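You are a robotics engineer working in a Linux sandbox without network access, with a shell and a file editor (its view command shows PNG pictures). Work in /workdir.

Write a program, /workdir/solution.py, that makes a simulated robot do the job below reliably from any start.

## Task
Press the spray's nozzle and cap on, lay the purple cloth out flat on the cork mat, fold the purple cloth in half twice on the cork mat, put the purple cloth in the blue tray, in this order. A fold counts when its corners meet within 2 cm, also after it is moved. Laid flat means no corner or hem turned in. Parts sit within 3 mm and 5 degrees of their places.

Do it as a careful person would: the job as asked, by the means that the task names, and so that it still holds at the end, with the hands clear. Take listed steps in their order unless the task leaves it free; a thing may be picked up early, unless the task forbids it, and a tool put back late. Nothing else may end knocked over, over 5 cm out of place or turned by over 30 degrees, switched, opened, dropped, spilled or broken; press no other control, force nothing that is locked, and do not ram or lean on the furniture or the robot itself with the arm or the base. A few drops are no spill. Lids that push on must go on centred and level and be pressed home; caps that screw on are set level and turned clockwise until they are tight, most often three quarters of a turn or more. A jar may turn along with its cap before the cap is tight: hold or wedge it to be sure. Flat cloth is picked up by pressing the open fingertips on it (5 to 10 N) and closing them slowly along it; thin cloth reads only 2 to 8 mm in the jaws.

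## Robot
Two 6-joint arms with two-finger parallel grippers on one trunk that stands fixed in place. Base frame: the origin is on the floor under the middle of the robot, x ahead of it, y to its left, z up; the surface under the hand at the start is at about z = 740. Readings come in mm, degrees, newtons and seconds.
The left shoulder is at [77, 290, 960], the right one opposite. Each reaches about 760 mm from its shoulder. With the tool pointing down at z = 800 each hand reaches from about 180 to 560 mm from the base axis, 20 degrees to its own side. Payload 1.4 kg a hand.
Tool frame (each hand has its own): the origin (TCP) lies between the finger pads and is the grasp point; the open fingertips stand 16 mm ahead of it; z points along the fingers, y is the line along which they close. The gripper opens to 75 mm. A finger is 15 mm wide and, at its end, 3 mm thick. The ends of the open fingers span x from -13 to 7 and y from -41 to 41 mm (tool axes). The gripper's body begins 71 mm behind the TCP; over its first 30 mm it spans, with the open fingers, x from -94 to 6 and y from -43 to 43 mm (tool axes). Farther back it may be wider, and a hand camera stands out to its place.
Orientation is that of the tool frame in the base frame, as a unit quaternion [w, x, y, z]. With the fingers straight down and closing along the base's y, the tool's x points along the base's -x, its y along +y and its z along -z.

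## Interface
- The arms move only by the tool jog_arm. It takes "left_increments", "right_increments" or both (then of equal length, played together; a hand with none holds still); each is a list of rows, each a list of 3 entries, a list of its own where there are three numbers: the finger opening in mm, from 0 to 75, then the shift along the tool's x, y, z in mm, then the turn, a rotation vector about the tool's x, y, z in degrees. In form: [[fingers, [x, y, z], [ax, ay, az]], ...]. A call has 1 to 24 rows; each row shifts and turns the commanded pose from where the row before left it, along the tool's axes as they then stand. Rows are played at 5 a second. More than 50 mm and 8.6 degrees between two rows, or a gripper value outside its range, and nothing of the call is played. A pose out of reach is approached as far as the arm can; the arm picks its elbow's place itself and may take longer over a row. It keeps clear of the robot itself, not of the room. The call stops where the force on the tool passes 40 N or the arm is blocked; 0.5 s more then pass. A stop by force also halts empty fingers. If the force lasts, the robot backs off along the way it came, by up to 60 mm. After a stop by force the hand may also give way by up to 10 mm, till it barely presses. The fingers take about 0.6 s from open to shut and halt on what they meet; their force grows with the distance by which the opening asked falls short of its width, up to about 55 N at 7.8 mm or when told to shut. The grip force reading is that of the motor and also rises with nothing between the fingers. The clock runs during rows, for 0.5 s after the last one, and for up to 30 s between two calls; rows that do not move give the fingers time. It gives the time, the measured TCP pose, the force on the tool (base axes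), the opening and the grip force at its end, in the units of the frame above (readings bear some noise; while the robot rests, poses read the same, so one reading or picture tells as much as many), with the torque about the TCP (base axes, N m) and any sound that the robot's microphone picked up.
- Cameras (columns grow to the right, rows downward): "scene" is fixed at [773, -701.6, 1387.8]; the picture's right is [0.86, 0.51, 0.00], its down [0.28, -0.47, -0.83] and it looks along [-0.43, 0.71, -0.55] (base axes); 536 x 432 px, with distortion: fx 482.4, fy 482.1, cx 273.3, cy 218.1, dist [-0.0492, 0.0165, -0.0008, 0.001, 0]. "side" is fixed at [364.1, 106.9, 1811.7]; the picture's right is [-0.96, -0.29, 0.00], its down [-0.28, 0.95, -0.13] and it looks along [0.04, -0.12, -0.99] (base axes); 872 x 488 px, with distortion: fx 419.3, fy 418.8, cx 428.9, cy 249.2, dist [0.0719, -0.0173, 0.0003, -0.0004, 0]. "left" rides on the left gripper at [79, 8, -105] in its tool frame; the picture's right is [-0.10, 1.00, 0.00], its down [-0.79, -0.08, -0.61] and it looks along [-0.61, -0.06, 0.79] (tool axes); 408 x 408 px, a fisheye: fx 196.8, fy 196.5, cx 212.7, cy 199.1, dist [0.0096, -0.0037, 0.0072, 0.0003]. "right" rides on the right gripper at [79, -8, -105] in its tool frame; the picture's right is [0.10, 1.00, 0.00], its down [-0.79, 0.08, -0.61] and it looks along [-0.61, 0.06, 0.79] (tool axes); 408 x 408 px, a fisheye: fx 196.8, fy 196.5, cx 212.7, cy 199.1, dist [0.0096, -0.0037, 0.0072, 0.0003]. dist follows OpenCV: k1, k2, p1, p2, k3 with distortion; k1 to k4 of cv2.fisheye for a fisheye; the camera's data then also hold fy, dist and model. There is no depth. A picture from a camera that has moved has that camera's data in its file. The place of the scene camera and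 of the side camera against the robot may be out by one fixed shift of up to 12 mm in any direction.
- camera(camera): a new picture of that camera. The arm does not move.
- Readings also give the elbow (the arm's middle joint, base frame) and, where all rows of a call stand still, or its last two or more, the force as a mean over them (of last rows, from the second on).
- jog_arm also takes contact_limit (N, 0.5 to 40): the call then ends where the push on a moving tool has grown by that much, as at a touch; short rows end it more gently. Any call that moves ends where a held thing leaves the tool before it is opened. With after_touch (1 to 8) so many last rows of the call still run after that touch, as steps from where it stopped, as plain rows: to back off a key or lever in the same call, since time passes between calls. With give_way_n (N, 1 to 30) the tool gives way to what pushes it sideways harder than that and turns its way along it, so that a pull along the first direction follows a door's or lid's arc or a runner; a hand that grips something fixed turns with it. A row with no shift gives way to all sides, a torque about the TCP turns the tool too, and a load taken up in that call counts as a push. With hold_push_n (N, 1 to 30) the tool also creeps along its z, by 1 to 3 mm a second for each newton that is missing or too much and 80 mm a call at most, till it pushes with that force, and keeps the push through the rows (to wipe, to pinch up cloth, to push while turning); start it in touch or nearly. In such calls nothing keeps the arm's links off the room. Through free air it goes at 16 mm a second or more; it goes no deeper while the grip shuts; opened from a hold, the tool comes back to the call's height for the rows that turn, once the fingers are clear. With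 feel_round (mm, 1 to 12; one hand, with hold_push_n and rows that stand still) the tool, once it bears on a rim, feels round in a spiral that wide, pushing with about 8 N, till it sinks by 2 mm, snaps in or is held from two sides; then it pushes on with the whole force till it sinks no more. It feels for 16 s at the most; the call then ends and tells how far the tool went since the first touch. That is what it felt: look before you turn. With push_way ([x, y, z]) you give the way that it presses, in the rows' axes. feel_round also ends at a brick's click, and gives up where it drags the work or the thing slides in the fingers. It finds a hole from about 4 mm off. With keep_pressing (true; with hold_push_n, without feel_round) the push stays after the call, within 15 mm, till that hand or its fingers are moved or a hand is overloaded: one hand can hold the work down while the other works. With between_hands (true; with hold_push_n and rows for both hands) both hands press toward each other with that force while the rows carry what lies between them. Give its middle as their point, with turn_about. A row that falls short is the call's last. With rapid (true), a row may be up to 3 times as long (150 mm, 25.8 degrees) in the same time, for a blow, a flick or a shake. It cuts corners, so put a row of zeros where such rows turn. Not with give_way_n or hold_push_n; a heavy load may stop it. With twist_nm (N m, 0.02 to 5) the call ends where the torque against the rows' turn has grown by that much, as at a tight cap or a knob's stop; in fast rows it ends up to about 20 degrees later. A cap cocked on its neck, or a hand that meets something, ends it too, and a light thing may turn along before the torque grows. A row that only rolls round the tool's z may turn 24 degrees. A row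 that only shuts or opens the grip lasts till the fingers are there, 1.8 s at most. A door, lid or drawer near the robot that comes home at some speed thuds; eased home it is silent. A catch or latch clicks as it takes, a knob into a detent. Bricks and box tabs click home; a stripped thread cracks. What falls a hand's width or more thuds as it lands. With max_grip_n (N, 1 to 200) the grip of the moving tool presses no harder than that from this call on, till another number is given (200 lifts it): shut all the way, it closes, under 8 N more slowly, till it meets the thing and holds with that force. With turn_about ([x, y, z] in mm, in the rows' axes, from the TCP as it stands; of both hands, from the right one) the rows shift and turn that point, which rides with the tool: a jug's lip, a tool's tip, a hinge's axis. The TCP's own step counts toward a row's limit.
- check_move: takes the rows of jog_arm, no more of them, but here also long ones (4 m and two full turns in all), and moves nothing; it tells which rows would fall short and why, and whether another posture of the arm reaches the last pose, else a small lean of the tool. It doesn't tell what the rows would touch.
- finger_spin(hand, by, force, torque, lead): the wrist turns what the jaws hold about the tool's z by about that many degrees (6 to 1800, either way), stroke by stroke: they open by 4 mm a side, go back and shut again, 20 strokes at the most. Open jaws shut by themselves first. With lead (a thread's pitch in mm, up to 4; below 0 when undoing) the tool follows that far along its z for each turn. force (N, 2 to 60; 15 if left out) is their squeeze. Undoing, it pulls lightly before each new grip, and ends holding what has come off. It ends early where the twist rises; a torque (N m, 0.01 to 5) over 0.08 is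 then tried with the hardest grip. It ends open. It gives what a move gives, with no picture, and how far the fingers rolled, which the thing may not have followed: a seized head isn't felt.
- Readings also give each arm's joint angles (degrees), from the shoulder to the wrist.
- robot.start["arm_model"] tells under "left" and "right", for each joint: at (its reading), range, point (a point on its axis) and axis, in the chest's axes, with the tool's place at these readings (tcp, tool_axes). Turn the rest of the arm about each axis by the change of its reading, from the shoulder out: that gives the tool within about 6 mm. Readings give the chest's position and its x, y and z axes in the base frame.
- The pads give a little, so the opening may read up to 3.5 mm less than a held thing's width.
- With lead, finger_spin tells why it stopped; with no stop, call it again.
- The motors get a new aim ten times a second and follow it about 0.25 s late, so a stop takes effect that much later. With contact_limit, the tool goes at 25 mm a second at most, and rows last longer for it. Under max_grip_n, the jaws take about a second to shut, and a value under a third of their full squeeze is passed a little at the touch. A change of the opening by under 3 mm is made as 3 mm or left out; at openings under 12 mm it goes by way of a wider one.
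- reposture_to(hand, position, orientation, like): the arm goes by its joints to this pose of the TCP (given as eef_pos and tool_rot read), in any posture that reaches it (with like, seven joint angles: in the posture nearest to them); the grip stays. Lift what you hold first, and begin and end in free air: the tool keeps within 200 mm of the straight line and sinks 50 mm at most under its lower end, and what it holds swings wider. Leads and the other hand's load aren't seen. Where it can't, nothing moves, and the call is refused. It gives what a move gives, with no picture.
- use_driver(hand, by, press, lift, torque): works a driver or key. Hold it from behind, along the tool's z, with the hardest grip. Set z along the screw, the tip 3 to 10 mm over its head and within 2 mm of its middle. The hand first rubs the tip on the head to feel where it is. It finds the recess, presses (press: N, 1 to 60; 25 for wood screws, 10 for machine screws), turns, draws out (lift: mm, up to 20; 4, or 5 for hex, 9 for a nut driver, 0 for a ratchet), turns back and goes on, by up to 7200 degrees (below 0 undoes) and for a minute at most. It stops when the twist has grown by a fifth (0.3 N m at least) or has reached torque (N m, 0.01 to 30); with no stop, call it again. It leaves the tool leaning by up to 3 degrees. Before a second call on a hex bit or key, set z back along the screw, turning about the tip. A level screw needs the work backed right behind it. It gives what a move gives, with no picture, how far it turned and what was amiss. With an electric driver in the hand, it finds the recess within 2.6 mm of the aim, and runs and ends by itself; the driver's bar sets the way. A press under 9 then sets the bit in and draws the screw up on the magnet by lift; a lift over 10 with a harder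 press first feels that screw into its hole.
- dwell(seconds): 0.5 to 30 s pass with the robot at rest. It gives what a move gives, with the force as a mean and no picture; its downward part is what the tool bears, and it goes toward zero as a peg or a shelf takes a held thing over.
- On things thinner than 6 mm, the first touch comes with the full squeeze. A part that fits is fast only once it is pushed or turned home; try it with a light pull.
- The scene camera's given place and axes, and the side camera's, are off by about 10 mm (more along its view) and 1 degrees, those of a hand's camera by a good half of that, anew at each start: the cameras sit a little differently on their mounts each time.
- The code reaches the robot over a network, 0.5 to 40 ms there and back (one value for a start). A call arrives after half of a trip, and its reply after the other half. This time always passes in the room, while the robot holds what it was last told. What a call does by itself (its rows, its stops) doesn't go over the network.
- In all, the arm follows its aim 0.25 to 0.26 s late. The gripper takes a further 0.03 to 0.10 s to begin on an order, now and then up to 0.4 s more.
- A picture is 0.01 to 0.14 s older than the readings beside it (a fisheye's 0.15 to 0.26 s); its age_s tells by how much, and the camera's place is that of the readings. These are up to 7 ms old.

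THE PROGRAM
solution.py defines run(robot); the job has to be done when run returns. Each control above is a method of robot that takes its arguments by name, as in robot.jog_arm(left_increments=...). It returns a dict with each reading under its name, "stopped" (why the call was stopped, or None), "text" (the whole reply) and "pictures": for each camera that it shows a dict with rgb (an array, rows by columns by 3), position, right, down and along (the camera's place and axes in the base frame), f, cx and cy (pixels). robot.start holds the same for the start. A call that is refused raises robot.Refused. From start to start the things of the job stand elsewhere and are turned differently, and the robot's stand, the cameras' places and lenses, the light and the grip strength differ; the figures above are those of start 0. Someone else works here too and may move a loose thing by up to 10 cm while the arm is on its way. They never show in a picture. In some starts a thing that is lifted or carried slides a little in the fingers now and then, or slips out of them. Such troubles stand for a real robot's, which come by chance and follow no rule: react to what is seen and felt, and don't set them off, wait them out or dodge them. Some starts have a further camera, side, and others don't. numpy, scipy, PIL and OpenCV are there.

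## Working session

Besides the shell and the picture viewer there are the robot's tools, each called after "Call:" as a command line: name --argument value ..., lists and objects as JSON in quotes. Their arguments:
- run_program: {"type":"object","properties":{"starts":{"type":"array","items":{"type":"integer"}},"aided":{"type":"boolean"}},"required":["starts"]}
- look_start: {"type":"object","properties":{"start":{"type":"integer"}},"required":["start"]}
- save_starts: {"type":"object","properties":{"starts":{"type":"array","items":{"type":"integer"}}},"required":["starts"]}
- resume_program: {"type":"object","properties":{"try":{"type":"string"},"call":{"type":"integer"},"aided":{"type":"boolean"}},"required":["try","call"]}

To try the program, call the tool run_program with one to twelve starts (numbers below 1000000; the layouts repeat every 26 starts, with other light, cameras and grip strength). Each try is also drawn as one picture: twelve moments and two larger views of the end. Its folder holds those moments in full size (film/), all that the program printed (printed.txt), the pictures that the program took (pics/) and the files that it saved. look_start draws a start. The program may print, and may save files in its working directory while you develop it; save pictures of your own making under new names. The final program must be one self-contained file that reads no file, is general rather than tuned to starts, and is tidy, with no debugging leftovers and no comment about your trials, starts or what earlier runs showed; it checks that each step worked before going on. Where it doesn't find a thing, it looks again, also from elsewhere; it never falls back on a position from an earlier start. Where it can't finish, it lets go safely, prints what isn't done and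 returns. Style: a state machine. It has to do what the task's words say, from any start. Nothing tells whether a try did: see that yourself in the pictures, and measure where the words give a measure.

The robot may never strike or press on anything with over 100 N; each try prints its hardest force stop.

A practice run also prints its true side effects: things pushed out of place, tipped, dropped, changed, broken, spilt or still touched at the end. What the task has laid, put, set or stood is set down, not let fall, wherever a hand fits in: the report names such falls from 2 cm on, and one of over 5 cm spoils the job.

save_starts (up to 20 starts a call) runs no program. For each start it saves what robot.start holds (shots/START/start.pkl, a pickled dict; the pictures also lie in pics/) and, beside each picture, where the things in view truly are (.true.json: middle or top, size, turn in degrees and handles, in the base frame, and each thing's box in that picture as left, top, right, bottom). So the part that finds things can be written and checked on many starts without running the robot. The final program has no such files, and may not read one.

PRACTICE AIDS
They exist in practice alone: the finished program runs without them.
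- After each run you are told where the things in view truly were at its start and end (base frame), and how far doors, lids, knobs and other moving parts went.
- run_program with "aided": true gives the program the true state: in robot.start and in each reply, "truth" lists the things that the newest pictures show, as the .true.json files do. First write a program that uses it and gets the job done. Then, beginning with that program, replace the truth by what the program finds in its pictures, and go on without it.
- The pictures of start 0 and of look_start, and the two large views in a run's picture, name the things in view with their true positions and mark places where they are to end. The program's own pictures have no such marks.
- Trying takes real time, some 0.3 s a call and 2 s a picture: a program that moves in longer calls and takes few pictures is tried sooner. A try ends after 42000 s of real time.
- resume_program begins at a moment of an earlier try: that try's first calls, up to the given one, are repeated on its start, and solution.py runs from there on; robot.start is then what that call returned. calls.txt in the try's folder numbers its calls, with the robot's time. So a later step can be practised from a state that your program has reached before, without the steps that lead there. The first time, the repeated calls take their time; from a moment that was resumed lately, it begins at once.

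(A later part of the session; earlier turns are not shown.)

```bash
cd /workdir; cat src/exp_base.py src/exp_job.py; cat src/exp_fold3.py src/exp_fold4.py
```

```text
import random
def tc(): return np.array([world(c) for c in T('cloth')['own_corners']])
def yt(A): return int(heading(-A[:,0])),int(round(np.degrees(np.arcsin(-A[2,0]))))
def spy(tag):
    if MATTRUE[0] is None or not globals().get('SPY'): return
    W[0].rig.look('scene').tag=tag; log('   spy',tag,[(int(norm(tc()-tip_of(a.pose)).argmin()),ints(min(tc()-tip_of(a.pose),key=norm)),a.width) for a in W[0].rig.arms],ints(tc()))
LAST={}
import random
def LEAN():
    LAST['lean']=random.choice(globals().get('LEANS',[0.,25.])); return LAST['lean']
def before():
    if MATTRUE[0] is not None: LAST['before']=tc()
def px(plan,p): return tuple(np.int32(np.array(plan.xy.shape[:2])-1-(np.asarray(p)[:2]-plan.low))[::-1].tolist())
def save_top():
    im=LAST['im']; plan=LAST['plan']; c=LAST['c']
    u,v=px(plan,c); u=int(np.clip(u,240,im.shape[1]-240)); v=int(np.clip(v,220,im.shape[0]-220))
    out=im[v-220:v+220,u-240:u+240].copy()
    cv2.putText(out,LAST['text'],(5,432),0,.7,(0,255,255),2); cv2.imwrite(LAST['file'],out)
def mark(tips,unlike,holds=None):
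    for p in tips.values(): cv2.circle(LAST['im'],px(LAST['plan'],p),9,(0,255,0),2)
    LAST['text']+=f' u{unlike:.0f}'+' R'*bool(holds); save_top()
    if MATTRUE[0] is not None: log('   choose'+'R'*bool(holds),round(unlike),[(int(norm(tc()-p).argmin()),int(norm(tc()-p).min())) for p in tips.values()])
def show(o,q,tag):
    plan=o.plan; view=o.views[0]
    im=np.clip(plan.of(view,view.image,745)[::-1,::-1,::-1]*190,0,255).astype(np.uint8).copy()
    for p in o.points[::4]: cv2.circle(im,px(plan,p),0,(0,255,255),-1)
    for k in o.corners: cv2.putText(im,str(int(k.angle)),px(plan,k.point-k.inward*16),0,.55,(255,255,255),1)
    text=f'{tag} a{o.area:.2f}'
    log('   QUAD',tag,'area',round(o.area,3),'sides',q.sides,'gaps',q.gaps,'wob',round(q.wobble,1))
    if MATTRUE[0] is not None:
        C=tc(); t=T('cloth'); text+=f" o{t['lies_open']}"
        for i,p in enumerate(C):
            cv2.circle(im,px(plan,p),4,(0,0,255),-1);cv2.putText(im,f'{i}:{int(p[2]-743)}',px(plan,p+[-16,0,0]),0,.55,(0,0,255),1)
        log('   TRUE',tag,t['lies_open'],'top',t['top_z'],'sides',norm(C-np.roll(C,-1,0)).round(),'z',(C[:,2]-743).round())
        if tag=='fold1' and 'before' in LAST:
            B=LAST['before']; far=np.argsort(-B[:,0]); prs=[(i,min(far[2:],key=lambda j:abs(B[j,1]-B[i,1]))) for i in sorted(far[:2],key=lambda i:-B[i,1])]
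            LAST['m1']=max(norm(C[i]-C[j]) for i,j in prs); LAST['prs']=prs; log('   MISS1',ints(prs),[ints(C[i]-C[j]) for i,j in prs])
            text+=' m'+str([int(norm(C[i]-C[j])) for i,j in prs])
        if tag in('fold2','tray') and 'prs' in LAST:
            (a,b),(c,d)=LAST['prs']; m=int(norm(C[:,None]-C).max())
            log('   MISS2',tag,'max',m,'first',[ints(C[i]-C[j]) for i,j in LAST['prs']],'second',[ints(C[i]-C[j]) for i,j in ((c,a),(d,b))])
            text+=f' m{m}'; LAST['m2']=m
    LAST.update(im=im,plan=plan,text=text,c=o.centre,file=f'top_{NCALL[0]:04d}.png'); save_top()
    for v in o.views: v.tag='survey_'+tag
    closeups(q,tag)
PAR=dict(want1=0.,want2=0.,g3=0.,short=170.,long=30.,quarter=180.,skew=0.,taut=0,ease=-3.)
PROFS=dict(old=[(35.,30.),(0.,14.)],high=[(24.,75.),(7.,32.),(0.,12.)])
BASE=dict(jaws='t',jw=.3,depth=26.,open=44.,prof=PROFS['high'],ease=-3.)
PAR.update(BASE)
def draw(what,good=True):
    c=random.choice; v={}
    if not globals().get('DRAW'): return
    if what=='spread':
        PAR.update(BASE)
        if good:
            v=dict(c([dict(jaws='t',depth=26.,open=44.),dict(jaws='t',depth=20.,open=36.),dict(jaws='y',depth=24.,open=38.,jw=1.),dict(jaws='r',depth=26.,open=40.,jw=1.)]),p=c(['old','high','high']),ease=c([-8.,-3.]))
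            PAR['prof']=PROFS[v['p']]
    if what=='fold1': v=dict(taut=c([0,-3.]),ease=-3.,want1=c([0.,4.]))
    if what=='fold2': v=dict(skew=c([0.,8.,16.]),want2=4.)
    PAR.update(v); log('DRAW',what,v)
def ints(a): return str(np.round(a).astype(int).tolist()).replace(' ','')
def truehalves(arm,way):
    if MATTRUE[0] is None: return ''
    d=tc()-tip_of(arm.pose); return ints(d@way)+ints(d@np.cross(way,UP))
def rel(tag,arms,way,wish):
    if MATTRUE[0] is None or not globals().get('SPY'): return
    v=W[0].rig.look('scene'); v.tag=tag; d=tc()-at_height(np.mean([tip_of(a.pose) for a in arms],0),743)
    log('   ',tag,int(angle_between(arms[0].axes,wish)),'along',ints(d@way),'out',ints(d@np.cross(way,UP)),'z',ints(d[:,2]),'w',[a.width for a in arms])
def closeup(arm,point,yaw,tag):
    pts=at_height(point,787.)+45*np.stack([np.cos(np.radians(YAWS)),np.sin(np.radians(YAWS)),0*YAWS],-1)
    cost=np.abs(wrap(YAWS-yaw))+2*np.abs(TILTS-20)+strain(arm,pts,POSTURES,(0.,60.)); k=cost.argmin()
    if cost[k]>1000: return log('   no closeup')
    other=[a for a in arm.rig.arms if a is not arm][0]
    glide(arm.rig,{arm:(pts[k]+UP*70,POSTURES[k]),other:home(other)}); arm.move(pts[k],POSTURES[k]); v=arm.look(); v.tag='close_'+tag; arm.shift(UP*70)
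def closeups(q,tag):
    rig=W[0].rig
    if not globals().get('CLOSE'): return
    if tag=='fold1' and q.sides.min()<175:
        closeup(rig.left,q.corners[(q.corners@vec(1,1,0)).argmax()],-120,tag); closeup(rig.right,q.corners[(q.corners@vec(1,-1,0)).argmax()],120,tag)
    if tag=='fold2' and q.sides.max()<190:
        closeup(rig.right,q.corners[(q.corners@vec(1,-1,0)).argmax()],120,tag)
def next_variant():
    for i,v in enumerate(globals().get('VARIANTS',[])):
        try: os.mkdir(f'/tmp/var_{TAG}_{i}')
        except FileExistsError: continue
        PAR.update(v); log('VARIANT',v); return
def tag(v,t): v.tag=t
def tw(n): return world(T(n)['centre'])
def st(tag,*names):
    if MATTRUE[0] is None: return
    log('   ',tag,[(n,tw(n).round(1).tolist(),T(n).get('yaw'),T(n).get('tilt')) for n in names if any(n in k for k in W[0].truth)])
def misalign(arm,held,bottle):
    if MATTRUE[0] is None: return
    believed=arm.point+arm.axes@held.centre-bottle.centre; true=tw(held.name)-tw('bottle')+UP*13.5
    e=true-believed; a=unit(np.cross(arm.axes[:,1],UP))
    log('   MISALIGN ahead',round(e@a,1),'side',round(e@arm.axes[:,1],1),'z',round(e[2],1),yt(arm.axes))
def print(*a): log('PRINT',*a)
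def experiment(w,rig,extra):
    G=globals()
    if rig is None: job=Job(w); w.rig=job.rig; name='calibrate'
    else: job,name=extra
    name=(rig and G.get('FORCE')) or name
    state=getattr(job,name); next_variant()
    if rig is not None and getattr(job,'bottle',None) is None and not job.loose: job.bottle=Bottle(tw('bottle')-UP*13.5)
    if not hasattr(job.rig,'tray'): job.rig.tray=None
    if rig is not None: job.recheck=job.look_at_cloth if job.rig.tray else job.locate_tray
    for a in job.rig.arms: a.__dict__.setdefault('empty',SHUT)
    if G.get('SHUTS') and rig is None:
        for i in range(99):
            try: os.mkdir(f'/tmp/var_{TAG}_s{i}'); G['SHUT']=SHUTS[i%len(SHUTS)]; log('SHUT',SHUT); break
            except FileExistsError: pass
    if not hasattr(job,'seen'):
        job.seen=survey(job.rig) if not job.loose and name not in('look_at_cloth','fold_second') else None
    now=lambda: getattr(job.rig,'reply',{'t':0})['t']
    try:
        while state and state.__name__ not in STOP and now()<G.get('TMAX',400):
            log('STATE',state.__name__,now())
            try: state=state()
            except (Failed,w.Refused) as e:
                log('FAILED',e); state=None if G.get('NOREC') else job.recover
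            if state and state.__name__=='find_parts' and G.get('NOSPRAY'):
                job.loose=[]; job.bottle=Bottle(tw('bottle')-UP*13.5); state=job.locate_tray
            if state and state.__name__=='finish' and G.get('LOOP'): log('DONE',now()); job.visits={}; state=job.start_over('again',job.open_square)
            if state and G.get('LOOP') and MATTRUE[0] is not None:
                if state.__name__=='take_end' and LAST.get('m1',0)>G.get('M1',24): state=job.start_over('miss1',job.open_strip)
                if state.__name__=='stow_cloth' and LAST.get('m2',0)>G.get('M2',36): state=job.start_over('miss2',job.open_square)
            if state and state.__name__ in CHECK: checkpoint(state.__name__,(job,state.__name__))
    except GiveUp as e: job.stand_down(e)
    log('END',now(),job.visits)

def at_corner(hold, e=None):
    if MATTRUE[0] is None: return ''
    C = tc(); e = hold.corner if e is None else e
    d = np.column_stack([(C - e) @ hold.way, (C - e) @ hold.side, C[:, 2] - e[2]]); return ' '.join(f'{i}:{ints(d[i])}' for i in range(4) if norm(d[i]) < 80)
def ytl(A):
    L=np.degrees(np.arcsin(A[2,1])); return yt(A)+(int(round(L)),)
def lying(tag, holds, pic=True):
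    if MATTRUE[0] is None: return log('   ',tag,*[ytl(a.axes) for a in holds])
    W[0].rig.look('scene').tag = tag
    for a in holds:
        if pic and globals().get('HANDS'): a.glimpse().tag = tag
    log('   ', tag, *[f'{a.side[0]} w{a.width} {ytl(a.axes)} ' + at_corner(h) for a, h in holds.items()])
def held(tag, holds):
    if MATTRUE[0] is None: return log('   ',tag,*[ytl(a.axes) for a in holds],round(gap(*[balls(a,*a.pose) for a in W[0].rig.arms])) if W[0] else '')
    W[0].rig.look('scene').tag = tag
    log('   ', tag, *[f'{a.side[0]} w{a.width} {ytl(a.axes)} ' + at_corner(h, tip_of(a.pose)) for a, h in holds.items()])
def both(tag, arm, hold, goal, wish):
    miss=int(angle_between(arm.axes,wish))
    if MATTRUE[0] is None: return log('   ',tag,ytl(arm.axes),miss)
    W[0].rig.look('scene').tag = tag
    log('   ', tag, f'w{arm.width}', miss, at_corner(hold, tip_of(arm.pose)), '|', at_corner(goal))

def draw(what,*a):
    if not globals().get('DRAW'): return
    v={k:random.choice(o) for k,o in DRAW.get(what,{}).items()}
    if v: PAR.update(v); log('DRAW',what,v)
PAR.update(dips=(1.3,2.4),pushes=(7.,10.),far=430.,overs=(6.,-4.),in3=26.,g3=40.,lean3=0.,fall3=(20.,0.),h3=[22,26,32,42,52,58,58,58],prof3=((110.,58.),(58.,50.),(22.,30.),(0.,14.)),hx=11.,lean1=15.,pre=20.,depth1=21.,depth2=20.,fall2=(20.,30.),
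  arc2=[[(20,65,.98,-5,5,-5),(45,90,.98,-20,10,-10)],[(70,75,.98,-35,15,-15),(90,58,.98,-45,20,-15)],[(110,50,.98,-45,25,-15)],[(130,46,.98,-35,30,-15)],[(150,42,.98,-22,35,-15)],[(168,32,.99,-8,40,-15),(180,14,1.,0,40,-15)]])
def stack(tag,arm):
    if MATTRUE[0] is None: return log('   ',tag,ytl(arm.axes))
    W[0].rig.look('scene').tag=tag; C=tc(); (a,b),(c,d)=LAST['prs']; C=C[[a,b,d,c]]
    log('   ',tag,f'w{arm.width}',ytl(arm.axes),'grip',ints(C[3]-tip_of(arm.pose)),'DAB-C',*[ints(p-C[3]) for p in C[:3]],'max',int(norm(C[:,None]-C).max()))

PAR.update(how3='stroke',more2=2.,fine=(20.,36.),overs=(6.,2.))
def closeups(q,tag):
    rig=W[0].rig
    if not globals().get('CLOSE') or tag=='look': return
    todo=[]
    if tag=='fold1' and q.sides.min()<175: todo=[(vec(1,1,0),45.,55.),(vec(1,-1,0),-45.,55.)]
    if tag in('fold2','tray') and q.sides.max()<200: todo=[(vec(1,-1,0),b,e) for b,e in ((-45.,45.),(-100.,45.),(-70.,75.))]
    for d,b,e in todo:
        p=q.corners[(q.corners@d).argmax()]
        try: v=eye_on(rig,p-10*d,b,e)
        except Failed as x: v=None
        if v is None: log('   no closeup',b,e); continue
        v.tag='close_'+tag; v.mount=(q.corners,p); w=v.origin-p; log('   closeup',tag,int(heading(w)),int(np.degrees(np.arcsin(unit(w)[2]))),int(norm(w)))
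    if todo:
        glide(rig,{a:home(a) for a in rig.arms}); v=rig.look('scene'); v.tag='far_'+tag; v.mount=(q.corners,p)
PAR.update(lean2=40.,sink1=6.)
def arcs(a,b,c): return [[(20,65,a,-5,5,-5),(45,90,a,-20,10,-10)],[(70,75,b,-35,15,-15),(90,58,b,-45,20,-15)],[(110,50,c,-45,25,-15)],[(130,46,c,-35,30,-15)],[(150,42,.98,-22,35,-15)],[(168,32,.99,-8,40,-15),(180,14,1.,0,40,-15)]]
PAR.update(dips=(1.3,1.6),pushes=(7.,20.),leads=(2.,3.),slack=(0.,8.,16.),arc2=arcs(.9,.92,.95))
PAR.update(fall1=(22.,(9.,5.),24.),fall2=(18.,(11.,8.),28.),fall3=(20.,(0.,5.)))
PAR.update(rakefrom=0.,depth0=21.,again=60.,fall0=(22.,(9.,5.),20.),out2=5.,overs=(6.,4.))
def eye_on(rig, point, bearing, elevation, distance=170.0):
    """A view of a point from as near as a hand's camera gets to a bearing and an elevation, or None."""
    options = []
    for arm in rig.arms:
        mount = arm.model.camera_mount()[0]
        for turn, more, farther in ((0, 0, 0), (-15, 0, 0), (15, 0, 0), (0, 15, 0), (0, 0, 60), (-30, 0, 40), (30, 0, 40), (0, 15, 90)):
            way = along(bearing + turn) * np.cos(np.radians(elevation + more)) + UP * np.sin(np.radians(elevation + more))
            points, sight = point + way * (distance + farther) - POSTURES @ mount, -way @ POSTURES
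            cost = strain(arm, points, POSTURES, (0.0, -30.0)) + abs(turn) + more + 0.3 * farther + 0.1 * np.abs(TILTS - 20.0)
            cost += 40.0 * np.abs(sight[:, 1]) + 1000.0 * ((sight[:, 0] < -0.45) | (sight[:, 0] > 0.2) | (sight[:, 2] < 0.7))
            options.append((cost.min(), arm, points[cost.argmin()], POSTURES[cost.argmin()]))
    cost, arm, *pose = min(options, key=lambda option: option[0])
    if cost > 1000.0:
        return None
    glide(rig, {each: pose if each is arm else home(each) for each in rig.arms}, {arm: [OPEN]})
    return arm.look()

def stack(tag,arm,wish=None):
    miss='' if wish is None else int(angle_between(arm.axes,wish))
    if MATTRUE[0] is None: return log('   ',tag,ytl(arm.axes),miss)
    W[0].rig.look('scene').tag=tag; C=tc(); (a,b),(c,d)=LAST['prs']; C=C[[a,b,d,c]]
    R=rot(2,-45.-heading(C.mean(0)-tw('cloth')))
    log('   ',tag,f'w{arm.width}',ytl(arm.axes),miss,'turn',int(heading(C.mean(0)-tw('cloth'))+45),'DAB-C',*[ints(R@(p-C[3])) for p in C[:3]],'max',int(norm(C[:,None]-C).max()))
PAR.update(lead3=3.,fall3=(16.,(0.,5.)))

LYAW,LTILT=(g.ravel() for g in np.meshgrid(np.arange(-30.,31.,10.),np.arange(50.,76.,5.)))
def low_plan(rig, point, bearings, height=27.):
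    options=[]
    for arm in rig.arms:
        if arm in holding(rig): continue
        mount=arm.model.camera_mount()[0]
        for bearing in bearings:
            for turn in (0,-12,12,-24,24):
                for distance,more in ((95.,0.),(130.,0.),(170.,8.),(210.,20.)):
                    axes=tool_axes(bearing+turn+LYAW,LTILT)
                    points=at_height(point,MAT_Z+height+more)-along(bearing+turn)*distance-axes@mount
                    cost=strain(arm,points,axes,(0.,60.,120.))+2*abs(turn)+0.3*distance+0.3*np.abs(LYAW)+1000.*(points[:,2]-lowest_tip(axes)<MAT_Z+32.)
                    options.append((cost.min(),arm,points[cost.argmin()],axes[cost.argmin()],bearing+turn,distance))
    return min(options,key=lambda o:o[0])
def low_view(rig, point, bearings):
    cost,arm,p,A,b,d=low_plan(rig,point,bearings)
    log('   low',ints(bearings),round(cost),arm.side,yt(A),b,d)
    if cost>1000: return None
    glide(rig,{each:(p+UP*120.,A) if each is arm else home(each) for each in rig.arms if each not in holding(rig)},{arm:[OPEN]})
    arm.move(p+UP*12.,A,20.); settle(rig,{arm:(p,A)})
    v=arm.glimpse(); arm.move(p+UP*120.,A)
    return v
PAR.update(out1=8.,dip2=1.6,inset2=20.,overs=(2.5,8.),out2=1.)
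def closeups(q,tag):
    if not globals().get('CLOSE') or tag!='fold2' or q.sides.max()>200: return
    p=q.corners[(q.corners@vec(1,-1,0)).argmax()]
    try: v=low_view(W[0].rig,p,(45.,))
    except Failed as x: v=None
    if v is not None: v.tag='low'; v.mount=(q.corners,p)
CORNER=[(-230,-215,24),(-150,-146,52),(-70,-70,52),(22,22,40),(12,80,30)]
ASIDE=[(-190,-260,24),(-60,-190,44),(0,-110,54),(12,-20,48),(10,80,30)]
PAR.update(track=CORNER,yaws=((-150.,20.,70.),(-60.,-20.,0.)),parts=(-130.,-10.),depth4=24.,less=(-8.,4.,16.,28.))
def nip(tag,arm,way):
    if MATTRUE[0] is None: return log('   ',tag,arm.width)
    W[0].rig.look('scene').tag=tag; C=tc(); (a,b),(c,d)=LAST['prs']; C=C[[a,b,d,c]]
    if globals().get('HANDS'): arm.glimpse().tag=tag
    log('   ',tag,f'w{arm.width}',round(arm.force[2]),'DABC',*[ints(rot(2,-heading(way))@(p-at_height(tip_of(arm.pose),743))) for p in C],'max',int(norm(C[:,None]-C).max()),int(norm((C[:,None]-C)[...,:2]).max()))
PAR.update(out1=(3.,7.),overs=(14.,16.),tilt5=10.,past=6.,push5=3.,yaws=((-200.,-20.,70.),(-60.,-22.,0.)),track=[(-230,-215,24),(-150,-146,52),(-70,-70,52),(24,22,40),(22,78,30)])
ARC=dict(slow=arcs(.9,.92,.95),fast=[sum(arcs(.9,.92,.95)[:5],[]),arcs(.9,.92,.95)[5]])
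def draw(what,*a):
    if not globals().get('DRAW'): return
    v={k:random.choice(o) for k,o in DRAW.get(what,{}).items()}
    if v: PAR.update(v); log('DRAW',what,v)
    if 'arc' in v: PAR['arc2']=ARC[v['arc']]
TRACK=dict(kink=[(-230,-215,24),(-150,-146,52),(-70,-70,52),(24,22,40),(22,78,30)],line=[(-185,-228,26),(-128,-140,52),(-60,-38,52),(-10,35,42),(22,78,30)])
PAR.update(out1=(-4.,14.),overs=(7.,4.),depth2=22.,inset2=18.,arc2=ARC['fast'],track=TRACK['line'])
_draw=draw
def draw(what,*a):
    _draw(what)
    if what=='stow' and 'tr' in PAR: PAR['track']=TRACK[PAR['tr']]
    if 'sw1' in PAR: PAR['fall1']=(22.,(9.,5.),PAR['sw1'])
    if 'sw2' in PAR: PAR['fall2']=(18.,(11.,8.),PAR['sw2'])

ARC1=dict(high=([(.04,35.),(.22,70.),(.46,112.),(.66,92.)],[(.8,60.),(.92,28.)]),low=([(.04,35.),(.2,64.),(.38,78.),(.54,64.)],[(.7,30.),(.8,14.)]))
PAR.update(arc1=ARC1['low'],hx=12.,h2=15.,half=(146.,146.),early2=0.,fall0=(22.,(9.,5.),(20.,20.)),fall1=(22.,(9.,5.),8.),fall2=(18.,(12.,8.),-2.),
  arc2=[(20,65,.9,-5,5,-5),(45,90,.9,-20,10,-10),(70,75,.92,-35,15,-15),(90,58,.92,-45,20,-15),(110,50,.95,-45,25,-15),(130,46,.95,-35,30,-15),(150,42,.98,-22,35,-15),(168,32,.99,-8,40,-15),(180,17,1.,0,40,-15)])
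def draw(what,*a):
    _draw(what)
    if 'a1' in PAR: PAR['arc1']=ARC1[PAR['a1']]
PAR.update(out1=(1.,1.),arc1=ARC1['high'],fall0=(22.,(9.,5.),20.),two=1.95,push6=5.)
SWING=[(20,65,.9,-5,5,-5),(45,90,.9,-20,10,-10),(70,75,.92,-35,15,-15),(90,58,.92,-45,20,-15),(110,50,.95,-45,25,-15),(130,46,.95,-35,30,-15),(150,42,.98,-22,35,-15)]
REL1=dict(low=dict(back1=1.,down1=[(.76,68.,0.),(.9,34.,15.),(1.,11.,15.)],fall1=(22.,(9.,5.),24.)),
          high=dict(back1=8.,down1=[(.78,68.,10.),(.9,46.,25.),(1.,28.,25.)],fall1=(22.,(9.,5.),0.)))
REL2=dict(low=dict(back2=6.,arc2=SWING+[(168,32,.99,-8,40,-15),(180,15,1.,0,40,-15)],fall2=(18.,(12.,8.),26.)),
          high=dict(back2=8.,arc2=SWING+[(168,38,.99,-8,40,-15),(180,32,1.,0,40,-15)],fall2=(18.,(12.,8.),0.)))
PAR.update(REL1['low']); PAR.update(REL2['low'])
def draw(what,*a):
    _draw(what)
    if 'r1' in PAR: PAR.update(REL1[PAR['r1']])
    if 'r2' in PAR: PAR.update(REL2[PAR['r2']])
def peer_at(q,tag,ds,sights=((0.,55.),)):
    rig=W[0].rig
    for d in ds:
        p=q.corners[(q.corners@d).argmax()]
        for turn,e in sights:
            try: v=eye_on(rig,p-10*d,heading(d)+turn,e,160.)
            except Failed as x: v=None
            if v is None: log('   no closeup',e); continue
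            v.tag='close_'+tag; v.mount=(q.corners,p); w=v.origin-p; log('   closeup',tag,int(heading(w)),int(np.degrees(np.arcsin(unit(w)[2]))),int(norm(w)))
def closeups(q,tag):
    if not globals().get('CLOSE') or tag=='look': return
    rig=W[0].rig
    if tag=='fold1' and q.sides.min()<175: peer_at(q,tag,[vec(1,1,0),vec(1,-1,0)])
    if tag=='fold2' and q.sides.max()<200: peer_at(q,tag,[vec(1,-1,0)],((0.,55.),(0.,85.),(180.,55.)))
PAR.update(wipe=(10.,72.),push6=8.,lead6=-1.,pin1=(7.,24.),pin2=(9.,24.),out2=3.,depth2=20.,short=190,quarter=220,long=60)
def pile(tag):
    if MATTRUE[0] is None: return
    W[0].rig.look('scene').tag=tag; C=tc(); (a,b),(c,d)=LAST['prs']; C=C[[a,b,d,c]]; two=norm(C[0]-C[3])<150
    log('    PILE',tag,'top',int(T('cloth')['top_z']-743),*(['DAB-C',*[ints(p-C[3]) for p in C[:3]],'C',ints(C[3]),'max',int(norm(C[:,None]-C).max())] if two else ['A-D',ints(C[1]-C[0]),'B-C',ints(C[2]-C[3]),'DC',ints(C[0]),ints(C[3])]))
PAR.update(dip6=-4.,wipe=(16.,72.),lead6=0.,push6=6.)
```

```bash
cd /workdir; cat src/cloth.py
```

```text
# ---------------------------------------------------------------- handling the cloth

SHUT = 1.2


def outline_in(views, plan, z=MAT_Z + 2.0):
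    """The outline of the largest patch of cloth that views show, or None."""
    round_brush = cv2.getStructuringElement(cv2.MORPH_ELLIPSE, (9, 9))
    patches = blobs(cv2.morphologyEx(cloth_map(views, plan, z).astype(np.uint8), cv2.MORPH_CLOSE, round_brush), 4000)
    return Outline(patches[0], plan, views) if patches else None


def survey(rig, aside=0.0):
    """The cloth's outline, seen from above by both hands' cameras, which follow it if it lies off the mat's middle."""
    centre = rig.mat.centre
    plan = TopMap(centre - [260.0, 400.0, 0.0], centre + [340.0, 520.0, 0.0])
    for otherwise in (150.0, -70.0, 0.0):
        poses = {arm: (vec(min(centre[0] - 90.0, 410.0), centre[1] + arm.kin.sign * 150.0 + aside, 1010.0),
                       tool_axes(aside / 6.0 - arm.kin.sign * 25.0, 22.0)) for arm in rig.arms}
        glide(rig, poses, {arm: [OPEN] for arm in rig.arms})
        found = outline_in([arm.look() for arm in rig.arms], plan)
        better = otherwise if found is None else np.clip(found.centre[1] - centre[1], -70.0, 150.0)
        if found is not None and abs(better - aside) < 120.0:
            return found
        aside = better
    raise Failed("the cloth is not to be seen")


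def pinch_postures(spots):
    """Postures for the hands at spots, and their cost. A spot is a point for the fingertips and a direction for the jaws."""
    costs = {arm: 0.3 * np.abs(wrap(2.0 * (YAWS + 90.0 - heading(jaws)))) / 2.0 + 0.15 * np.abs(wrap(YAWS - outward(arm, tip)))
             + 0.7 * np.abs(TILTS - 10.0) + np.maximum(TILTS - 30.0, 0.0) + 1000.0 * (arm.rig.tray.beside(tip) < 30.0)
             for arm, (tip, jaws) in spots.items()}
    return best_postures({arm: spot[0] for arm, spot in spots.items()}, dict.fromkeys(spots, POSTURES), costs, (0.0, 70.0))


def hover(rig, seen, tips, postures):
    """Bring the hands over spots of the cloth and check that it still lies as it was seen. Returns the hands' views."""
    goals = {arm: tip_pose(tips[arm] + UP * 115.0, postures[arm]) if arm in tips else home(arm)
             for arm in rig.arms if arm not in holding(rig)}
    glide(rig, goals)
    rig.play({arm: path(arm.aimed, tip_pose(tips[arm] + UP * 70.0, postures[arm])) for arm in tips})
    views = {}
    for arm, tip in tips.items():
        if norm(tip_of(arm.pose) - tip - UP * 70.0) > 25.0:
            raise Failed(f"the {arm.side} hand did not get over the cloth")
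        view = views[arm] = arm.look()
        view.origin, view.axes = arm.model.camera(arm.q)
        near = (norm(seen.plan.xy - tip[:2]) < 70.0) & (ndimage.distance_transform_edt(seen.mask) > 8.0)
        missing = np.mean(seen.plan.of(view, bare(view.image), MAT_Z + 2.0)[near] > 0.5)
        log('   hover', arm.side, yt(postures[arm]), round(float(missing), 2))
        if missing > 0.15:
            raise Failed("the cloth is not where it was seen")
    return views


def slip_row(stopped):
    """The row in which a call ended because cloth slid off a pad, or 0. While the jaws close, that does no harm."""
    match = re.search(r"row (\d+).*left the tool", stopped or "")
    return int(match[1]) if match else 0


def stroke(rig, shifts, openings, push):
    """Hand by hand, press the fingertips down and move the fingers from one opening to another while the hand shifts."""
    for arm, shift in shifts.items():
        shares = np.r_[np.zeros(9), np.linspace(0.0, 1.0, 8), 1.0]
        while len(shares) > 1:
            point, axes = arm.aimed
            poses = [(point + shift * (share - shares[0]), axes) if share > last else None for last, share in zip(shares, shares[1:])]
            stopped = arm.play(poses, np.interp(shares[1:], (0.0, 1.0), openings),
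                               hold_push_n=push, push_way=(arm.axes.T @ -UP).tolist(), max_grip_n=200.0)
            shares = shares[slip_row(stopped) or len(shares):]


def lower(rig, tips, postures, opening, height=12.0, rounds=1):
    """Bring the open fingertips to a height over spots, placed so that they land on them under a push."""
    goals = {arm: tip_pose(tips[arm] - 7.0 * at_height(postures[arm][:, 2], 0.0) + UP * height, postures[arm]) for arm in tips}
    rig.play({arm: path(arm.aimed, goals[arm], 15.0) + [None] for arm in tips}, dict.fromkeys(tips, [opening]))
    for _ in range(rounds):
        settle(rig, goals)


def pinch(rig, tips, postures, opening, shifts=None):
    """Pinch the cloth up at spots. A hand that gets nothing tries once more, pressing harder."""
    lower(rig, tips, postures, opening)
    stroke(rig, shifts or dict.fromkeys(tips, np.zeros(3)), (opening, SHUT), 7.0)
    log('   pinch', [(arm.side[0], (tip_of(arm.pose) - tips[arm]).round(1).tolist(), arm.width, arm.force[2]) for arm in tips])
    for arm in set(tips) - set(holding(rig)):
        rise(rig, [arm], UP * 12.0)
        lower(rig, {arm: at_height(tip_of(arm.pose), MAT_Z)}, postures, opening)
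        stroke(rig, {arm: np.zeros(3)}, (opening, SHUT), 10.0)
        log('   repinch', arm.side, arm.width)
    check_grip(rig, list(tips), opening)


def check_grip(rig, arms, opening):
    if set(holding(rig)) != set(arms):
        release(rig, arms, opening)
        raise Failed("the fingers did not get the cloth")


def settle(rig, goals):
    """Work off what the soft joints have left of a move."""
    fixes = {arm: (arm.aimed[0] + 0.85 * (point - arm.point), from_rotvec(0.7 * to_rotvec(axes @ arm.axes.T)) @ arm.aimed[1])
             for arm, (point, axes) in goals.items()}
    rig.play({arm: [fix, None] for arm, fix in fixes.items()})


def rise(rig, arms, by=UP * 70.0):
    rig.play({arm: path(arm.pose, (arm.point + by, arm.axes), 12.0) for arm in arms})


def release(rig, arms, opening=40.0):
    rig.play(dict.fromkeys(arms, [None] * 4), dict.fromkeys(arms, np.linspace(SHUT, opening, 5)[1:]))
    rise(rig, arms)


def holding(rig):
    return [arm for arm in rig.arms if arm.grip == SHUT and 0.9 < arm.width < 14.0]


def waypoints(stages, step=60.0):
    """Points at most a step apart on the straight ways between stages, without the first."""
    points = []
    for a, b in zip(stages, stages[1:]):
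        count = int(np.ceil(max(np.abs(b - a).max(), 1.0) / step))
        points += [a + (b - a) * k / count for k in range(1, count + 1)]
    return points


def carry(rig, ways, wishes, step=22.0):
    """Lead the cloth along ways, and check that it stays in the hands."""
    poses, cost = plan_carry({arm: arm.aimed for arm in ways}, ways, wishes, step)
    if cost > 1000.0:
        raise Failed("the hands cannot follow the way that the cloth has to go")
    stopped = rig.play(poses)
    if stopped or set(holding(rig)) != set(ways):
        raise Failed(f"the cloth was not carried all the way ({stopped or 'it left the fingers'})")


def work_place(rig):
    """Where the flat cloth's middle is to lie: all on the mat, as handy as may be, and with room between it and the bottle."""
    x, y, _ = rig.posts["bottle"][0]
    beside = min(abs(x - strip_edge(rig) + 14.0), abs(x - rig.mat.centre[0] + 110.0))
    least = y + 128.0 + np.sqrt(max(145.0 ** 2 - beside ** 2, 95.0 ** 2))
    return rig.mat.centre + np.clip(vec(450.0, max(least, 2.0), MAT_Z) - rig.mat.centre, [-16.0, 0.0, 0.0], [16.0, 25.0, 0.0])


def strip_edge(rig):
    """How far ahead the once folded cloth's loose edges are to lie."""
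    return max(rig.mat.centre[0] - 30.0, 430.0)


def drape(rig, arm):
    """Let the cloth hang from one hand and draw it across the mat, so that its lowest corner trails."""
    tip, side = tip_of(arm.aimed), arm.kin.sign
    middle = vec(min(rig.mat.centre[0], 470.0), *rig.mat.centre[1:])
    aside = 290.0 if arm is rig.left else min(rig.posts["bottle"][0][1] + 170.0 - middle[1], -60.0)
    way = waypoints([tip, at_height(tip, max(tip[2], MAT_Z + 120.0)), middle + vec(0.0, aside, 340.0),
                     middle + vec(0.0, side * -50.0, 40.0), middle + vec(0.0, side * -130.0, 16.0)])
    carry(rig, {arm: way}, {arm: [tool_axes(side * -45.0, 15.0)] * len(way)}, 26.0)
    release(rig, [arm])


def fetch(rig, seen, corners, depth=24.0):
    """Take the first of some corners that a hand reaches well, and drape the cloth from it."""
    options = []
    for rank, corner in enumerate(corners):
        tip = corner.point + unit(corner.inward + unit(seen.centre - corner.point)) * depth
        for arm in rig.arms:
            postures, cost = pinch_postures({arm: (tip, np.cross(UP, corner.inward))})
            options.append((cost + 40.0 * rank + 60.0 * (arm is rig.right), arm, tip, postures))
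    cost, arm, tip, postures = min(options, key=lambda option: option[0])
    if cost > 1000.0:
        raise Failed("the cloth is out of reach")
    hover(rig, seen, {arm: tip}, postures)
    pinch(rig, {arm: tip}, postures, 52.0)
    drape(rig, arm)


class Span:
    """Both hands holding the cloth. A stage is the middle between them, their line's turn from the y axis and their distance."""

    def __init__(self, rig):
        self.rig = rig
        self.first = self.stage()
        self.axes = {arm: rot(2, -self.first[3]) @ arm.axes for arm in rig.arms}

    def stage(self):
        left, right = (tip_of(arm.aimed) for arm in self.rig.arms)
        return np.r_[(left + right) / 2.0, wrap(heading(left - right) - 90.0), norm((left - right)[:2])]

    def go(self, stages, step=22.0, lean=0.0):
        """Go through stages, leaning the hands about their line by the end."""
        scale = vec(1.0, 1.0, 1.0, 3.0, 1.0)
        way = [stage / scale for stage in waypoints([stage * scale for stage in [self.stage()] + stages])]
        leans = np.linspace(0.0, lean, len(way) + 1)[1:]
        ways = {arm: [w[:3] + arm.kin.sign * w[4] / 2.0 * along(90.0 + w[3]) for w in way] for arm in self.axes}
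        wishes = {arm: [rot(2, w[3]) @ rot(1, -more) @ axes for w, more in zip(way, leans)] for arm, axes in self.axes.items()}
        carry(self.rig, ways, wishes, step)

    def tension(self):
        left, right = self.rig.arms
        return float((right.force - left.force) @ unit(left.point - right.point)) / 2.0

    def stretch(self, most):
        """Draw the hands apart till the cloth is taut. Returns their distance."""
        stage, slack = self.stage(), None
        for _ in range(20):
            if stage[4] > most:
                break
            step = 4.0 if slack is not None and self.tension() > slack + 1.0 else 8.0
            out = along(90.0 + stage[3]) * step / 2.0
            self.rig.play({arm: [(arm.aimed[0] + arm.kin.sign * out, arm.aimed[1]), None, None] for arm in self.axes}, exact=True)
            if len(holding(self.rig)) < 2:
                raise Failed("the cloth left the fingers")
            stage = self.stage()
            slack = min(self.tension(), 1.5) if slack is None else slack
            if self.tension() > slack + 2.5:
                break
        log('   tension', round(self.tension(), 1), round(norm(tip_of(self.rig.left.pose) - tip_of(self.rig.right.pose))), round(stage[4]))
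        return stage[4] + PAR['ease']


def hem_cost(seen, first, second):
    """How little the outline from one corner to another looks like a whole hem with clean corners."""
    chord = second.point - first.point
    stretch = seen.stretch(first.index, first.index + (second.index - first.index) % len(seen.points))
    bend = np.abs(np.cross(stretch - first.point, unit(chord))[:, 2]).max()
    length = 0.5 * max(SIDE - 6.0 - norm(chord), 0.0) + 1.5 * max(norm(chord) - SIDE - 6.0, 0.0)
    return length + 0.6 * bend + sum(0.3 * max(90.0 - c.angle, 0.0) + 0.6 * max(c.angle - 92.0, 0.0) for c in (first, second))


def grip_spot(corner, depth):
    return corner.point + corner.inward * depth, np.cross(UP, corner.inward)


def edge_holds(rig, ends, turn, toward):
    """Holds at two corners: on the edge between them if the cloth is to be laid toward the robot, else on the edges beside it."""
    holds = {}
    for arm, corner in zip(rig.arms, ends):
        side, other = sorted(corner.sides, key=lambda side: side @ along(turn + 90.0) * arm.kin.sign, reverse=not toward)
        inset = 14.0 + PAR['depth0'] * np.tan(np.radians(np.clip(90.0 - corner.angle, 0.0, 35.0)))
        holds[arm] = Hold(corner.point, unit(other - (other @ side) * side), side, PAR['depth0'], inset, turn)
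    return holds


def choose_grips(rig, seen, corners, last, depth, by_edges):
    """The two corners to spread the cloth from, other than those held last: spots, postures and, if edges can be raked, holds."""
    pairs = [(hem_cost(seen, a, b) + PAR['again'] * all(any(norm((c.point - p)[:2]) < 65.0 for p in last) for c in (a, b)), a, b)
             for a in corners for b in corners if norm(a.point - b.point) > 150.0]
    options = []
    for unlike, *pair in sorted(pairs, key=lambda pair: pair[0])[:5]:
        for ends in (pair, pair[::-1]):
            turn = wrap(heading(ends[0].point - ends[1].point) - 90.0)
            if abs(turn) > 115.0:
                continue
            toward = (seen.centre - ends[0].point) @ along(turn) > 0.0
            spots = {arm: grip_spot(corner, depth) for arm, corner in zip(rig.arms, ends)}
            ways = [({arm: spot[0] for arm, spot in spots.items()}, *pinch_postures(spots), None)]
            if by_edges:
                holds = edge_holds(rig, ends, turn, toward)
                ways.append((*rake_postures(holds), holds))
            for tips, postures, cost, holds in ways:
                if cost < 1000.0:
                    pinched = (12.0 + 25.0 * (seen.area > 0.8)) * by_edges + 6.0 * toward
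                    options.append((unlike + 0.06 * cost + 0.1 * abs(turn) + pinched * (holds is None), unlike, tips, postures, holds))
    return min(options, key=lambda option: option[0])[1:] if options else None


def spread(rig, seen):
    """Hang the cloth taut between both hands and lay it on the mat, the held edge leading.

    Returns the way along x that it was laid, and whether the jaws could be levelled at the end."""
    def stage(x, z):
        return vec(x, place[1], MAT_Z + z, 0.0, width)

    span, place = Span(rig), work_place(rig)
    first = span.first
    way = -np.sign((seen.centre - first[:3]) @ along(first[3]))
    end = place[0] + way * 112.0
    start = np.clip(end - way * 390.0, 240.0, 710.0)
    width = first[4]
    span.go([first + vec(0.0, 0.0, 110.0, 0.0, 0.0), stage(np.clip(first[0], 380.0, 500.0), 320.0)], 30.0)
    width = span.stretch(330.0)
    span.go([stage(start, 315.0)], 30.0)
    spy('hang')
    level = max(abs(end - start) - 275.0, 71.0)
    span.go([stage(start + way * 70.0, 240.0), stage(start + way * level, 240.0)] + [stage(end - way * back, z) for back, z in PAR['prof']])
    tips = {arm: tip_of(arm.aimed) for arm in rig.arms}
    costs = {arm: angle_between(POSTURES, span.axes[arm]) + angle_between(POSTURES, arm.axes)
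             + strain(arm, *tip_pose(tip, halfway(POSTURES, arm.axes)), spare=-5.0) for arm, tip in tips.items()}
    postures, cost = best_postures(tips, dict.fromkeys(tips, POSTURES), costs)
    log('   laid', way, first[3], first[4], width, [(yt(span.axes[a]), ytl(a.axes), yt(postures[a])) for a in tips], round(cost))
    if cost < 1000.0:
        rig.play({arm: path(arm.aimed, tip_pose(tip, postures[arm])) for arm, tip in tips.items()})
    spy('laid')
    return way, cost < 1000.0


def spread_by_edges(rig, seen, holds):
    """Spread the cloth from two raked corners. Returns where they end."""
    take(rig, seen, holds)
    signs = {arm: -np.sign(arm.axes[:, 1] @ hold.way) for arm, hold in holds.items()}
    spread(rig, seen)
    ends = [tip_of(arm.pose) for arm in holds]
    let_fall(rig, {arm: unit(at_height(arm.axes[:, 1], 0.0)) * sign for arm, sign in signs.items()}, *PAR['fall0'])
    return ends


def spread_by_pinches(rig, seen, tips, postures, opening):
    """Spread the cloth from two pinched corners, and smooth the pinches out. Returns where they end."""
    def gathered(axes, line):
        return 0.5 * opening * abs(axes[:, 1] @ line) * line

    hover(rig, seen, tips, postures)
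    line = unit(tips[rig.left] - tips[rig.right])
    pinch(rig, tips, postures, opening, {arm: -arm.kin.sign * gathered(postures[arm], line) - UP for arm in tips})
    way, level = spread(rig, seen)
    if not level:
        release(rig, rig.arms)
        return []
    stroke(rig, {arm: arm.kin.sign * gathered(arm.axes, along(90.0)) + way * gathered(arm.axes, along(0.0)) for arm in tips}, (SHUT, opening), 4.0)
    ends = [tip_of(arm.pose) for arm in tips]
    rise(rig, rig.arms)
    return ends
```

```bash
cd /workdir; cat src/exp_diag.py src/exp_diag2.py; grep -n "def tip_of" -A8 src/*.py | grep -v ctx | head -30; grep -n "def lowest_tip" -A6 src/{arm,plan,spray,kin}.py; ls tries | grep -E '^09[5-9]' | tr '\n' ' ' | cut -c1-600
```

```text
def rake2(rig, arm, hold, posture, dip, push, chunks, lead=2.0, ease=True):
    way = hold.way
    def pose(opening, height, ahead=0.0, share=1.0):
        axes = from_rotvec(np.cross(way, UP) * np.degrees(share * dip / max(opening, 16.0))) @ posture
        return tip_pose(hold.pin + way * (ahead - opening / 2.0) + UP * (height - dip / 2.0), axes)
    def command(goal, force):
        give = arm.kin.deflection(arm.q, arm.LINK_GIVE + arm.MOTOR_GIVE) * -force
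        return goal[0] + aim - hov[0] + give[:3], from_rotvec(give[3:]) @ aim_axes @ hov[1].T @ goal[1]
    first = hold.depth + hold.OUTSIDE
    hov = pose(first, 16.0)
    rig.play({arm: path(arm.aimed, hov, 15.0) + [None]}, {arm: [first]})
    for _ in range(2): settle(rig, {arm: hov})
    aim, aim_axes = arm.aimed
    rows = [(first, height, 0.0, 1.0, push * share) for height, share in zip([7.0] + [2.0] * 5, (0.0, 0.0, 0.5, 1.0, 1.0, 1.0))]
    for k, opening in enumerate(np.linspace(first, SHUT, 10)[1:]):
        share = np.interp(opening, (4.0, 16.0), (0.25, 1.0))
        rows.append((opening, 2.0, lead * min(k + 1, 3) * share, share, push * share))
    cmds = [command(pose(*row[:4]), row[4]) for row in rows]
    cuts = [0] + list(chunks) + [len(rows)]
    for a, b in zip(cuts, cuts[1:]):
        rig.play({arm: cmds[a:b] + [None] * (3 if b == len(rows) else 0)}, {arm: [row[0] for row in rows[a:b]]}, exact=True, max_grip_n=200.0)
        if MATTRUE[0] is None: continue
        rig.look('scene')
        tip = tip_of(arm.pose); y = arm.axes[:, 1] * np.sign(arm.axes[:, 1] @ way)
        r, p = (tip + s * y * arm.width / 2 - hold.corner for s in (-1, 1))
        log('    step w', arm.width, 'rake', round(r @ way, 1), round(r[2], 1), 'pin', round(p @ way, 1), round(p[2], 1), 'F', round(arm.force @ way), round(arm.force[2]), at_corner(hold))

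def trial(self):
    rig = self.rig
    for side, end, o in PAR['sites']:
        arm = rig.left if side == 'l' else rig.right
        hold = Hold(Quad(self.seen), along(-90.0 if end == 'l' else 90.0), along(180.0), o.get('depth', 20.0))
        hold.INSET = o.get('inset', 14.0); hold.OUTSIDE = o.get('out', 10.0)
        log('SITE', side, end, o)
        spots, postures = rake_postures({arm: hold})
        if 'tilt' in o: postures = {arm: tool_axes(heading(-postures[arm][:, 0]), o['tilt'])}
        hold.sight(self.seen.views + [hover(rig, self.seen, spots, postures)[arm]])
        rake2(rig, arm, hold, postures[arm], o.get('dip', 2.4), o.get('push', 10.0), o.get('chunks', (6, 9, 11, 13)), o.get('lead', 2.0))
        rise(rig, [arm], UP * 30.0 + hold.way * 8.0)
        held('lifted', {arm: hold})
        put_back(rig, arm, hold)
Job.trial = trial
def pinch_crease(rig, seen, arm, offset):
    quad = Quad(seen)
    side = np.cross(quad.ways, UP)[:, 1].argmax()
    way, spot = unit(np.cross(quad.ways[side], UP)), quad.corners[side] + quad.ways[side] / 2.0 - offset * unit(quad.ways[side])
    edge = seen.points[norm(seen.points - spot).argmin()]
    inside, outside = PAR['in3'], 16.0
    tips = {arm: edge - way * (inside - outside) / 2.0}
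    postures = {arm: tool_axes(heading(way) - 90.0, PAR['tilt3'])}
    hover(rig, seen, tips, postures)
    glide(rig, {rig.right: (at_height(edge, 800.) + vec(135., -95., 0.), tool_axes(60., 25.))}) if 0 else None
    def see(t):
        stack(t, arm); arm.glimpse().tag = 'h_' + t
    lower(rig, tips, postures, inside + outside, 24.0, 2); see('low')
    arm.shift(-UP * 10.0); see('mid')
    first = inside + outside
    press(arm, [None] * 9, PAR['push3'], [first]); see('press')
    ws = np.linspace(first, SHUT, 4)
    for a, b in zip(ws, ws[1:]):
        poses = [(arm.aimed[0] - way * (a - b) / 2.0 * k / 3, arm.aimed[1]) for k in range(1, 4)] + [None]
        press(arm, [None] * 3 + poses, PAR['push3'], [a] * 3 + list(np.linspace(a, b, 4)[1:])); see(f'w{b:.0f}')
    rise(rig, [arm], UP * 15.0); see('up')
    rise(rig, [arm], way * 30.0); see('on')
    raise GiveUp('seen')
def stack(tag,arm):
    if MATTRUE[0] is None: return log('   ',tag,ytl(arm.axes))
    W[0].rig.look('scene').tag=tag; C=tc(); (a,b),(c,d)=LAST['prs']; C=C[[a,b,d,c]]
    log('   ',tag,f'w{arm.width}',ytl(arm.axes),'tip',ints(tip_of(arm.pose)),'C',ints(C[3]),'DAB-C',*[ints(p-C[3]) for p in C[:3]],'max',int(norm(C[:,None]-C).max()))
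def stow_cloth(self):
    pinch_crease(self.rig, self.seen, self.left, 40.0)
Job.stow_cloth = stow_cloth
PAR.update(in3=26.,push3=8.,tilt3=12.)
src/plan.py:45:def tip_of(pose):
src/plan.py-46-    return at_height(pose[0] + pose[1] @ PAD, pose[0][2] - lowest_tip(pose[1]))
src/plan.py-47-
src/plan.py-48-
src/plan.py-49-def balls(arm, point, axes):
src/plan.py-50-    """Centres of balls that cover the hand and the forearm."""
src/plan.py-51-    _, elbow, wrist, hand = arm.kin.chain(arm.kin.inverse(point, axes))[:4]
src/plan.py-52-    links = [elbow + (wrist - elbow) * share for share in (0.0, 0.25, 0.5, 0.75, 1.0)] + [(wrist + hand) / 2]
src/plan.py-53-    return np.concatenate([point[..., None, :] + HAND_BALLS[:, :3] @ np.swapaxes(axes, -1, -2), np.stack(links, -2)], -2)
--
src/plan.py:33:def lowest_tip(axes):
src/plan.py-34-    """How far the fingertips reach below the TCP."""
src/plan.py-35-    return -axes[..., 2, 2] * 16.0 + np.maximum(-axes[..., 2, 0] * 7.0, axes[..., 2, 0] * 13.0)
src/plan.py-36-
src/plan.py-37-
src/plan.py-38-def tip_pose(tip, axes, pad=PAD):
src/plan.py-39-    """The pose that puts a spot of the pads over a point and the fingertips' lowest corner at its height."""ls: cannot access 'tries': No such file or directory
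```

```bash
cd /workdir; ls; sed -n 1,44p src/plan.py; D=$(ls -d */095* 2>/dev/null | head -1 | cut -d/ -f1); echo $D; grep -l "step w" $D/09*/printed.txt | head -20
```

```text
__pycache__
pics
runs
shots
solution.py
src
start0
tools
view


# ---------------------------------------------------------------- choosing postures

PAD = vec(2.0, 0.0, 16.0)
HAND_BALLS = np.array([[-14, 20, -25, 14], [-40, 22, -55, 20], [-76, 34, -90, 22], [-20, 34, -90, 22],
                       [-26, 72, -118, 18], [-66, 58, -118, 18]], float)
HAND_BALLS = np.vstack([HAND_BALLS, HAND_BALLS * [1, -1, 1, 1],
                        [[-44, 0, -150, 48], [-52, 0, -200, 64], [40, 0, -135, 14], [80, 0, -104, 22], [84, 0, -150, 15]]])
BALL_RADII = np.concatenate([HAND_BALLS[:, 3], [40.0, 36.0, 36.0, 36.0, 50.0, 62.0]])
ARM_RADII = BALL_RADII + np.concatenate([np.zeros(len(HAND_BALLS)), [34.0, 22.0, 8.0, 0.0, 0.0, 0.0]])
FINGER_BALLS = np.array([[-2, 0, 14], [-2, 30, 6], [-2, -30, 6], [-10, 30, -25], [-10, -30, -25]], float)
CHEST_X, CHEST_TOP = 165.0, 960.0
# Room round the mat that is not the job's (low and high corner): wall, parts board, repair stand, leaflet.
KEEP_OUT = np.array([[[-900, 510, 0], [900, 900, 2000]], [[-85, -500, 0], [135, -328, 757]],
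                     [[-85, -900, 0], [135, -500, 782]], [[162, -900, 0], [360, -353, 1005]]], float)
YAWS, TILTS = (grid.ravel() for grid in np.meshgrid(np.arange(-180.0, 180.0, 7.5), np.arange(-20.0, 76.0, 5.0)))
POSTURES = tool_axes(YAWS, TILTS)
EASINGS = np.array([from_rotvec([x, y, 0.0]) @ rot(2, z) for x in range(-70, 71, 10) for y in range(-70, 71, 10)
                    for z in (-90, -65, -45, -30, -15, 0, 15, 30, 45, 65, 90) if np.hypot(x, y) < 75.0])


def angle_between(a, b):
    return np.degrees(np.arccos(np.clip(((a * b).sum((-1, -2)) - 1.0) / 2.0, -1.0, 1.0)))


def halfway(a, b):
    """The postures midway between others."""
    left, _, right = np.linalg.svd(a + b)
    return left @ right


def lowest_tip(axes):
    """How far the fingertips reach below the TCP."""
    return -axes[..., 2, 2] * 16.0 + np.maximum(-axes[..., 2, 0] * 7.0, axes[..., 2, 0] * 13.0)


def tip_pose(tip, axes, pad=PAD):
    """The pose that puts a spot of the pads over a point and the fingertips' lowest corner at its height."""
    point = tip - axes @ pad
    point[..., 2] = tip[..., 2] + lowest_tip(axes)
    return point, axes


runs
```

```bash
cd /workdir; ls runs | grep -E '^09[5-9]' | tr '\n' ' '; echo; ls runs/095* | head -12; grep -l "step w" runs/09*/*.txt | head -20
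```

```text
095_start3 096_start3 097_start3 098_start3 099_start3 
calls.pkl
calls.txt
dev.txt
film.png
printed.txt
shots.pkl
solution.py
runs/095_start3/dev.txt
runs/096_start3/dev.txt
```

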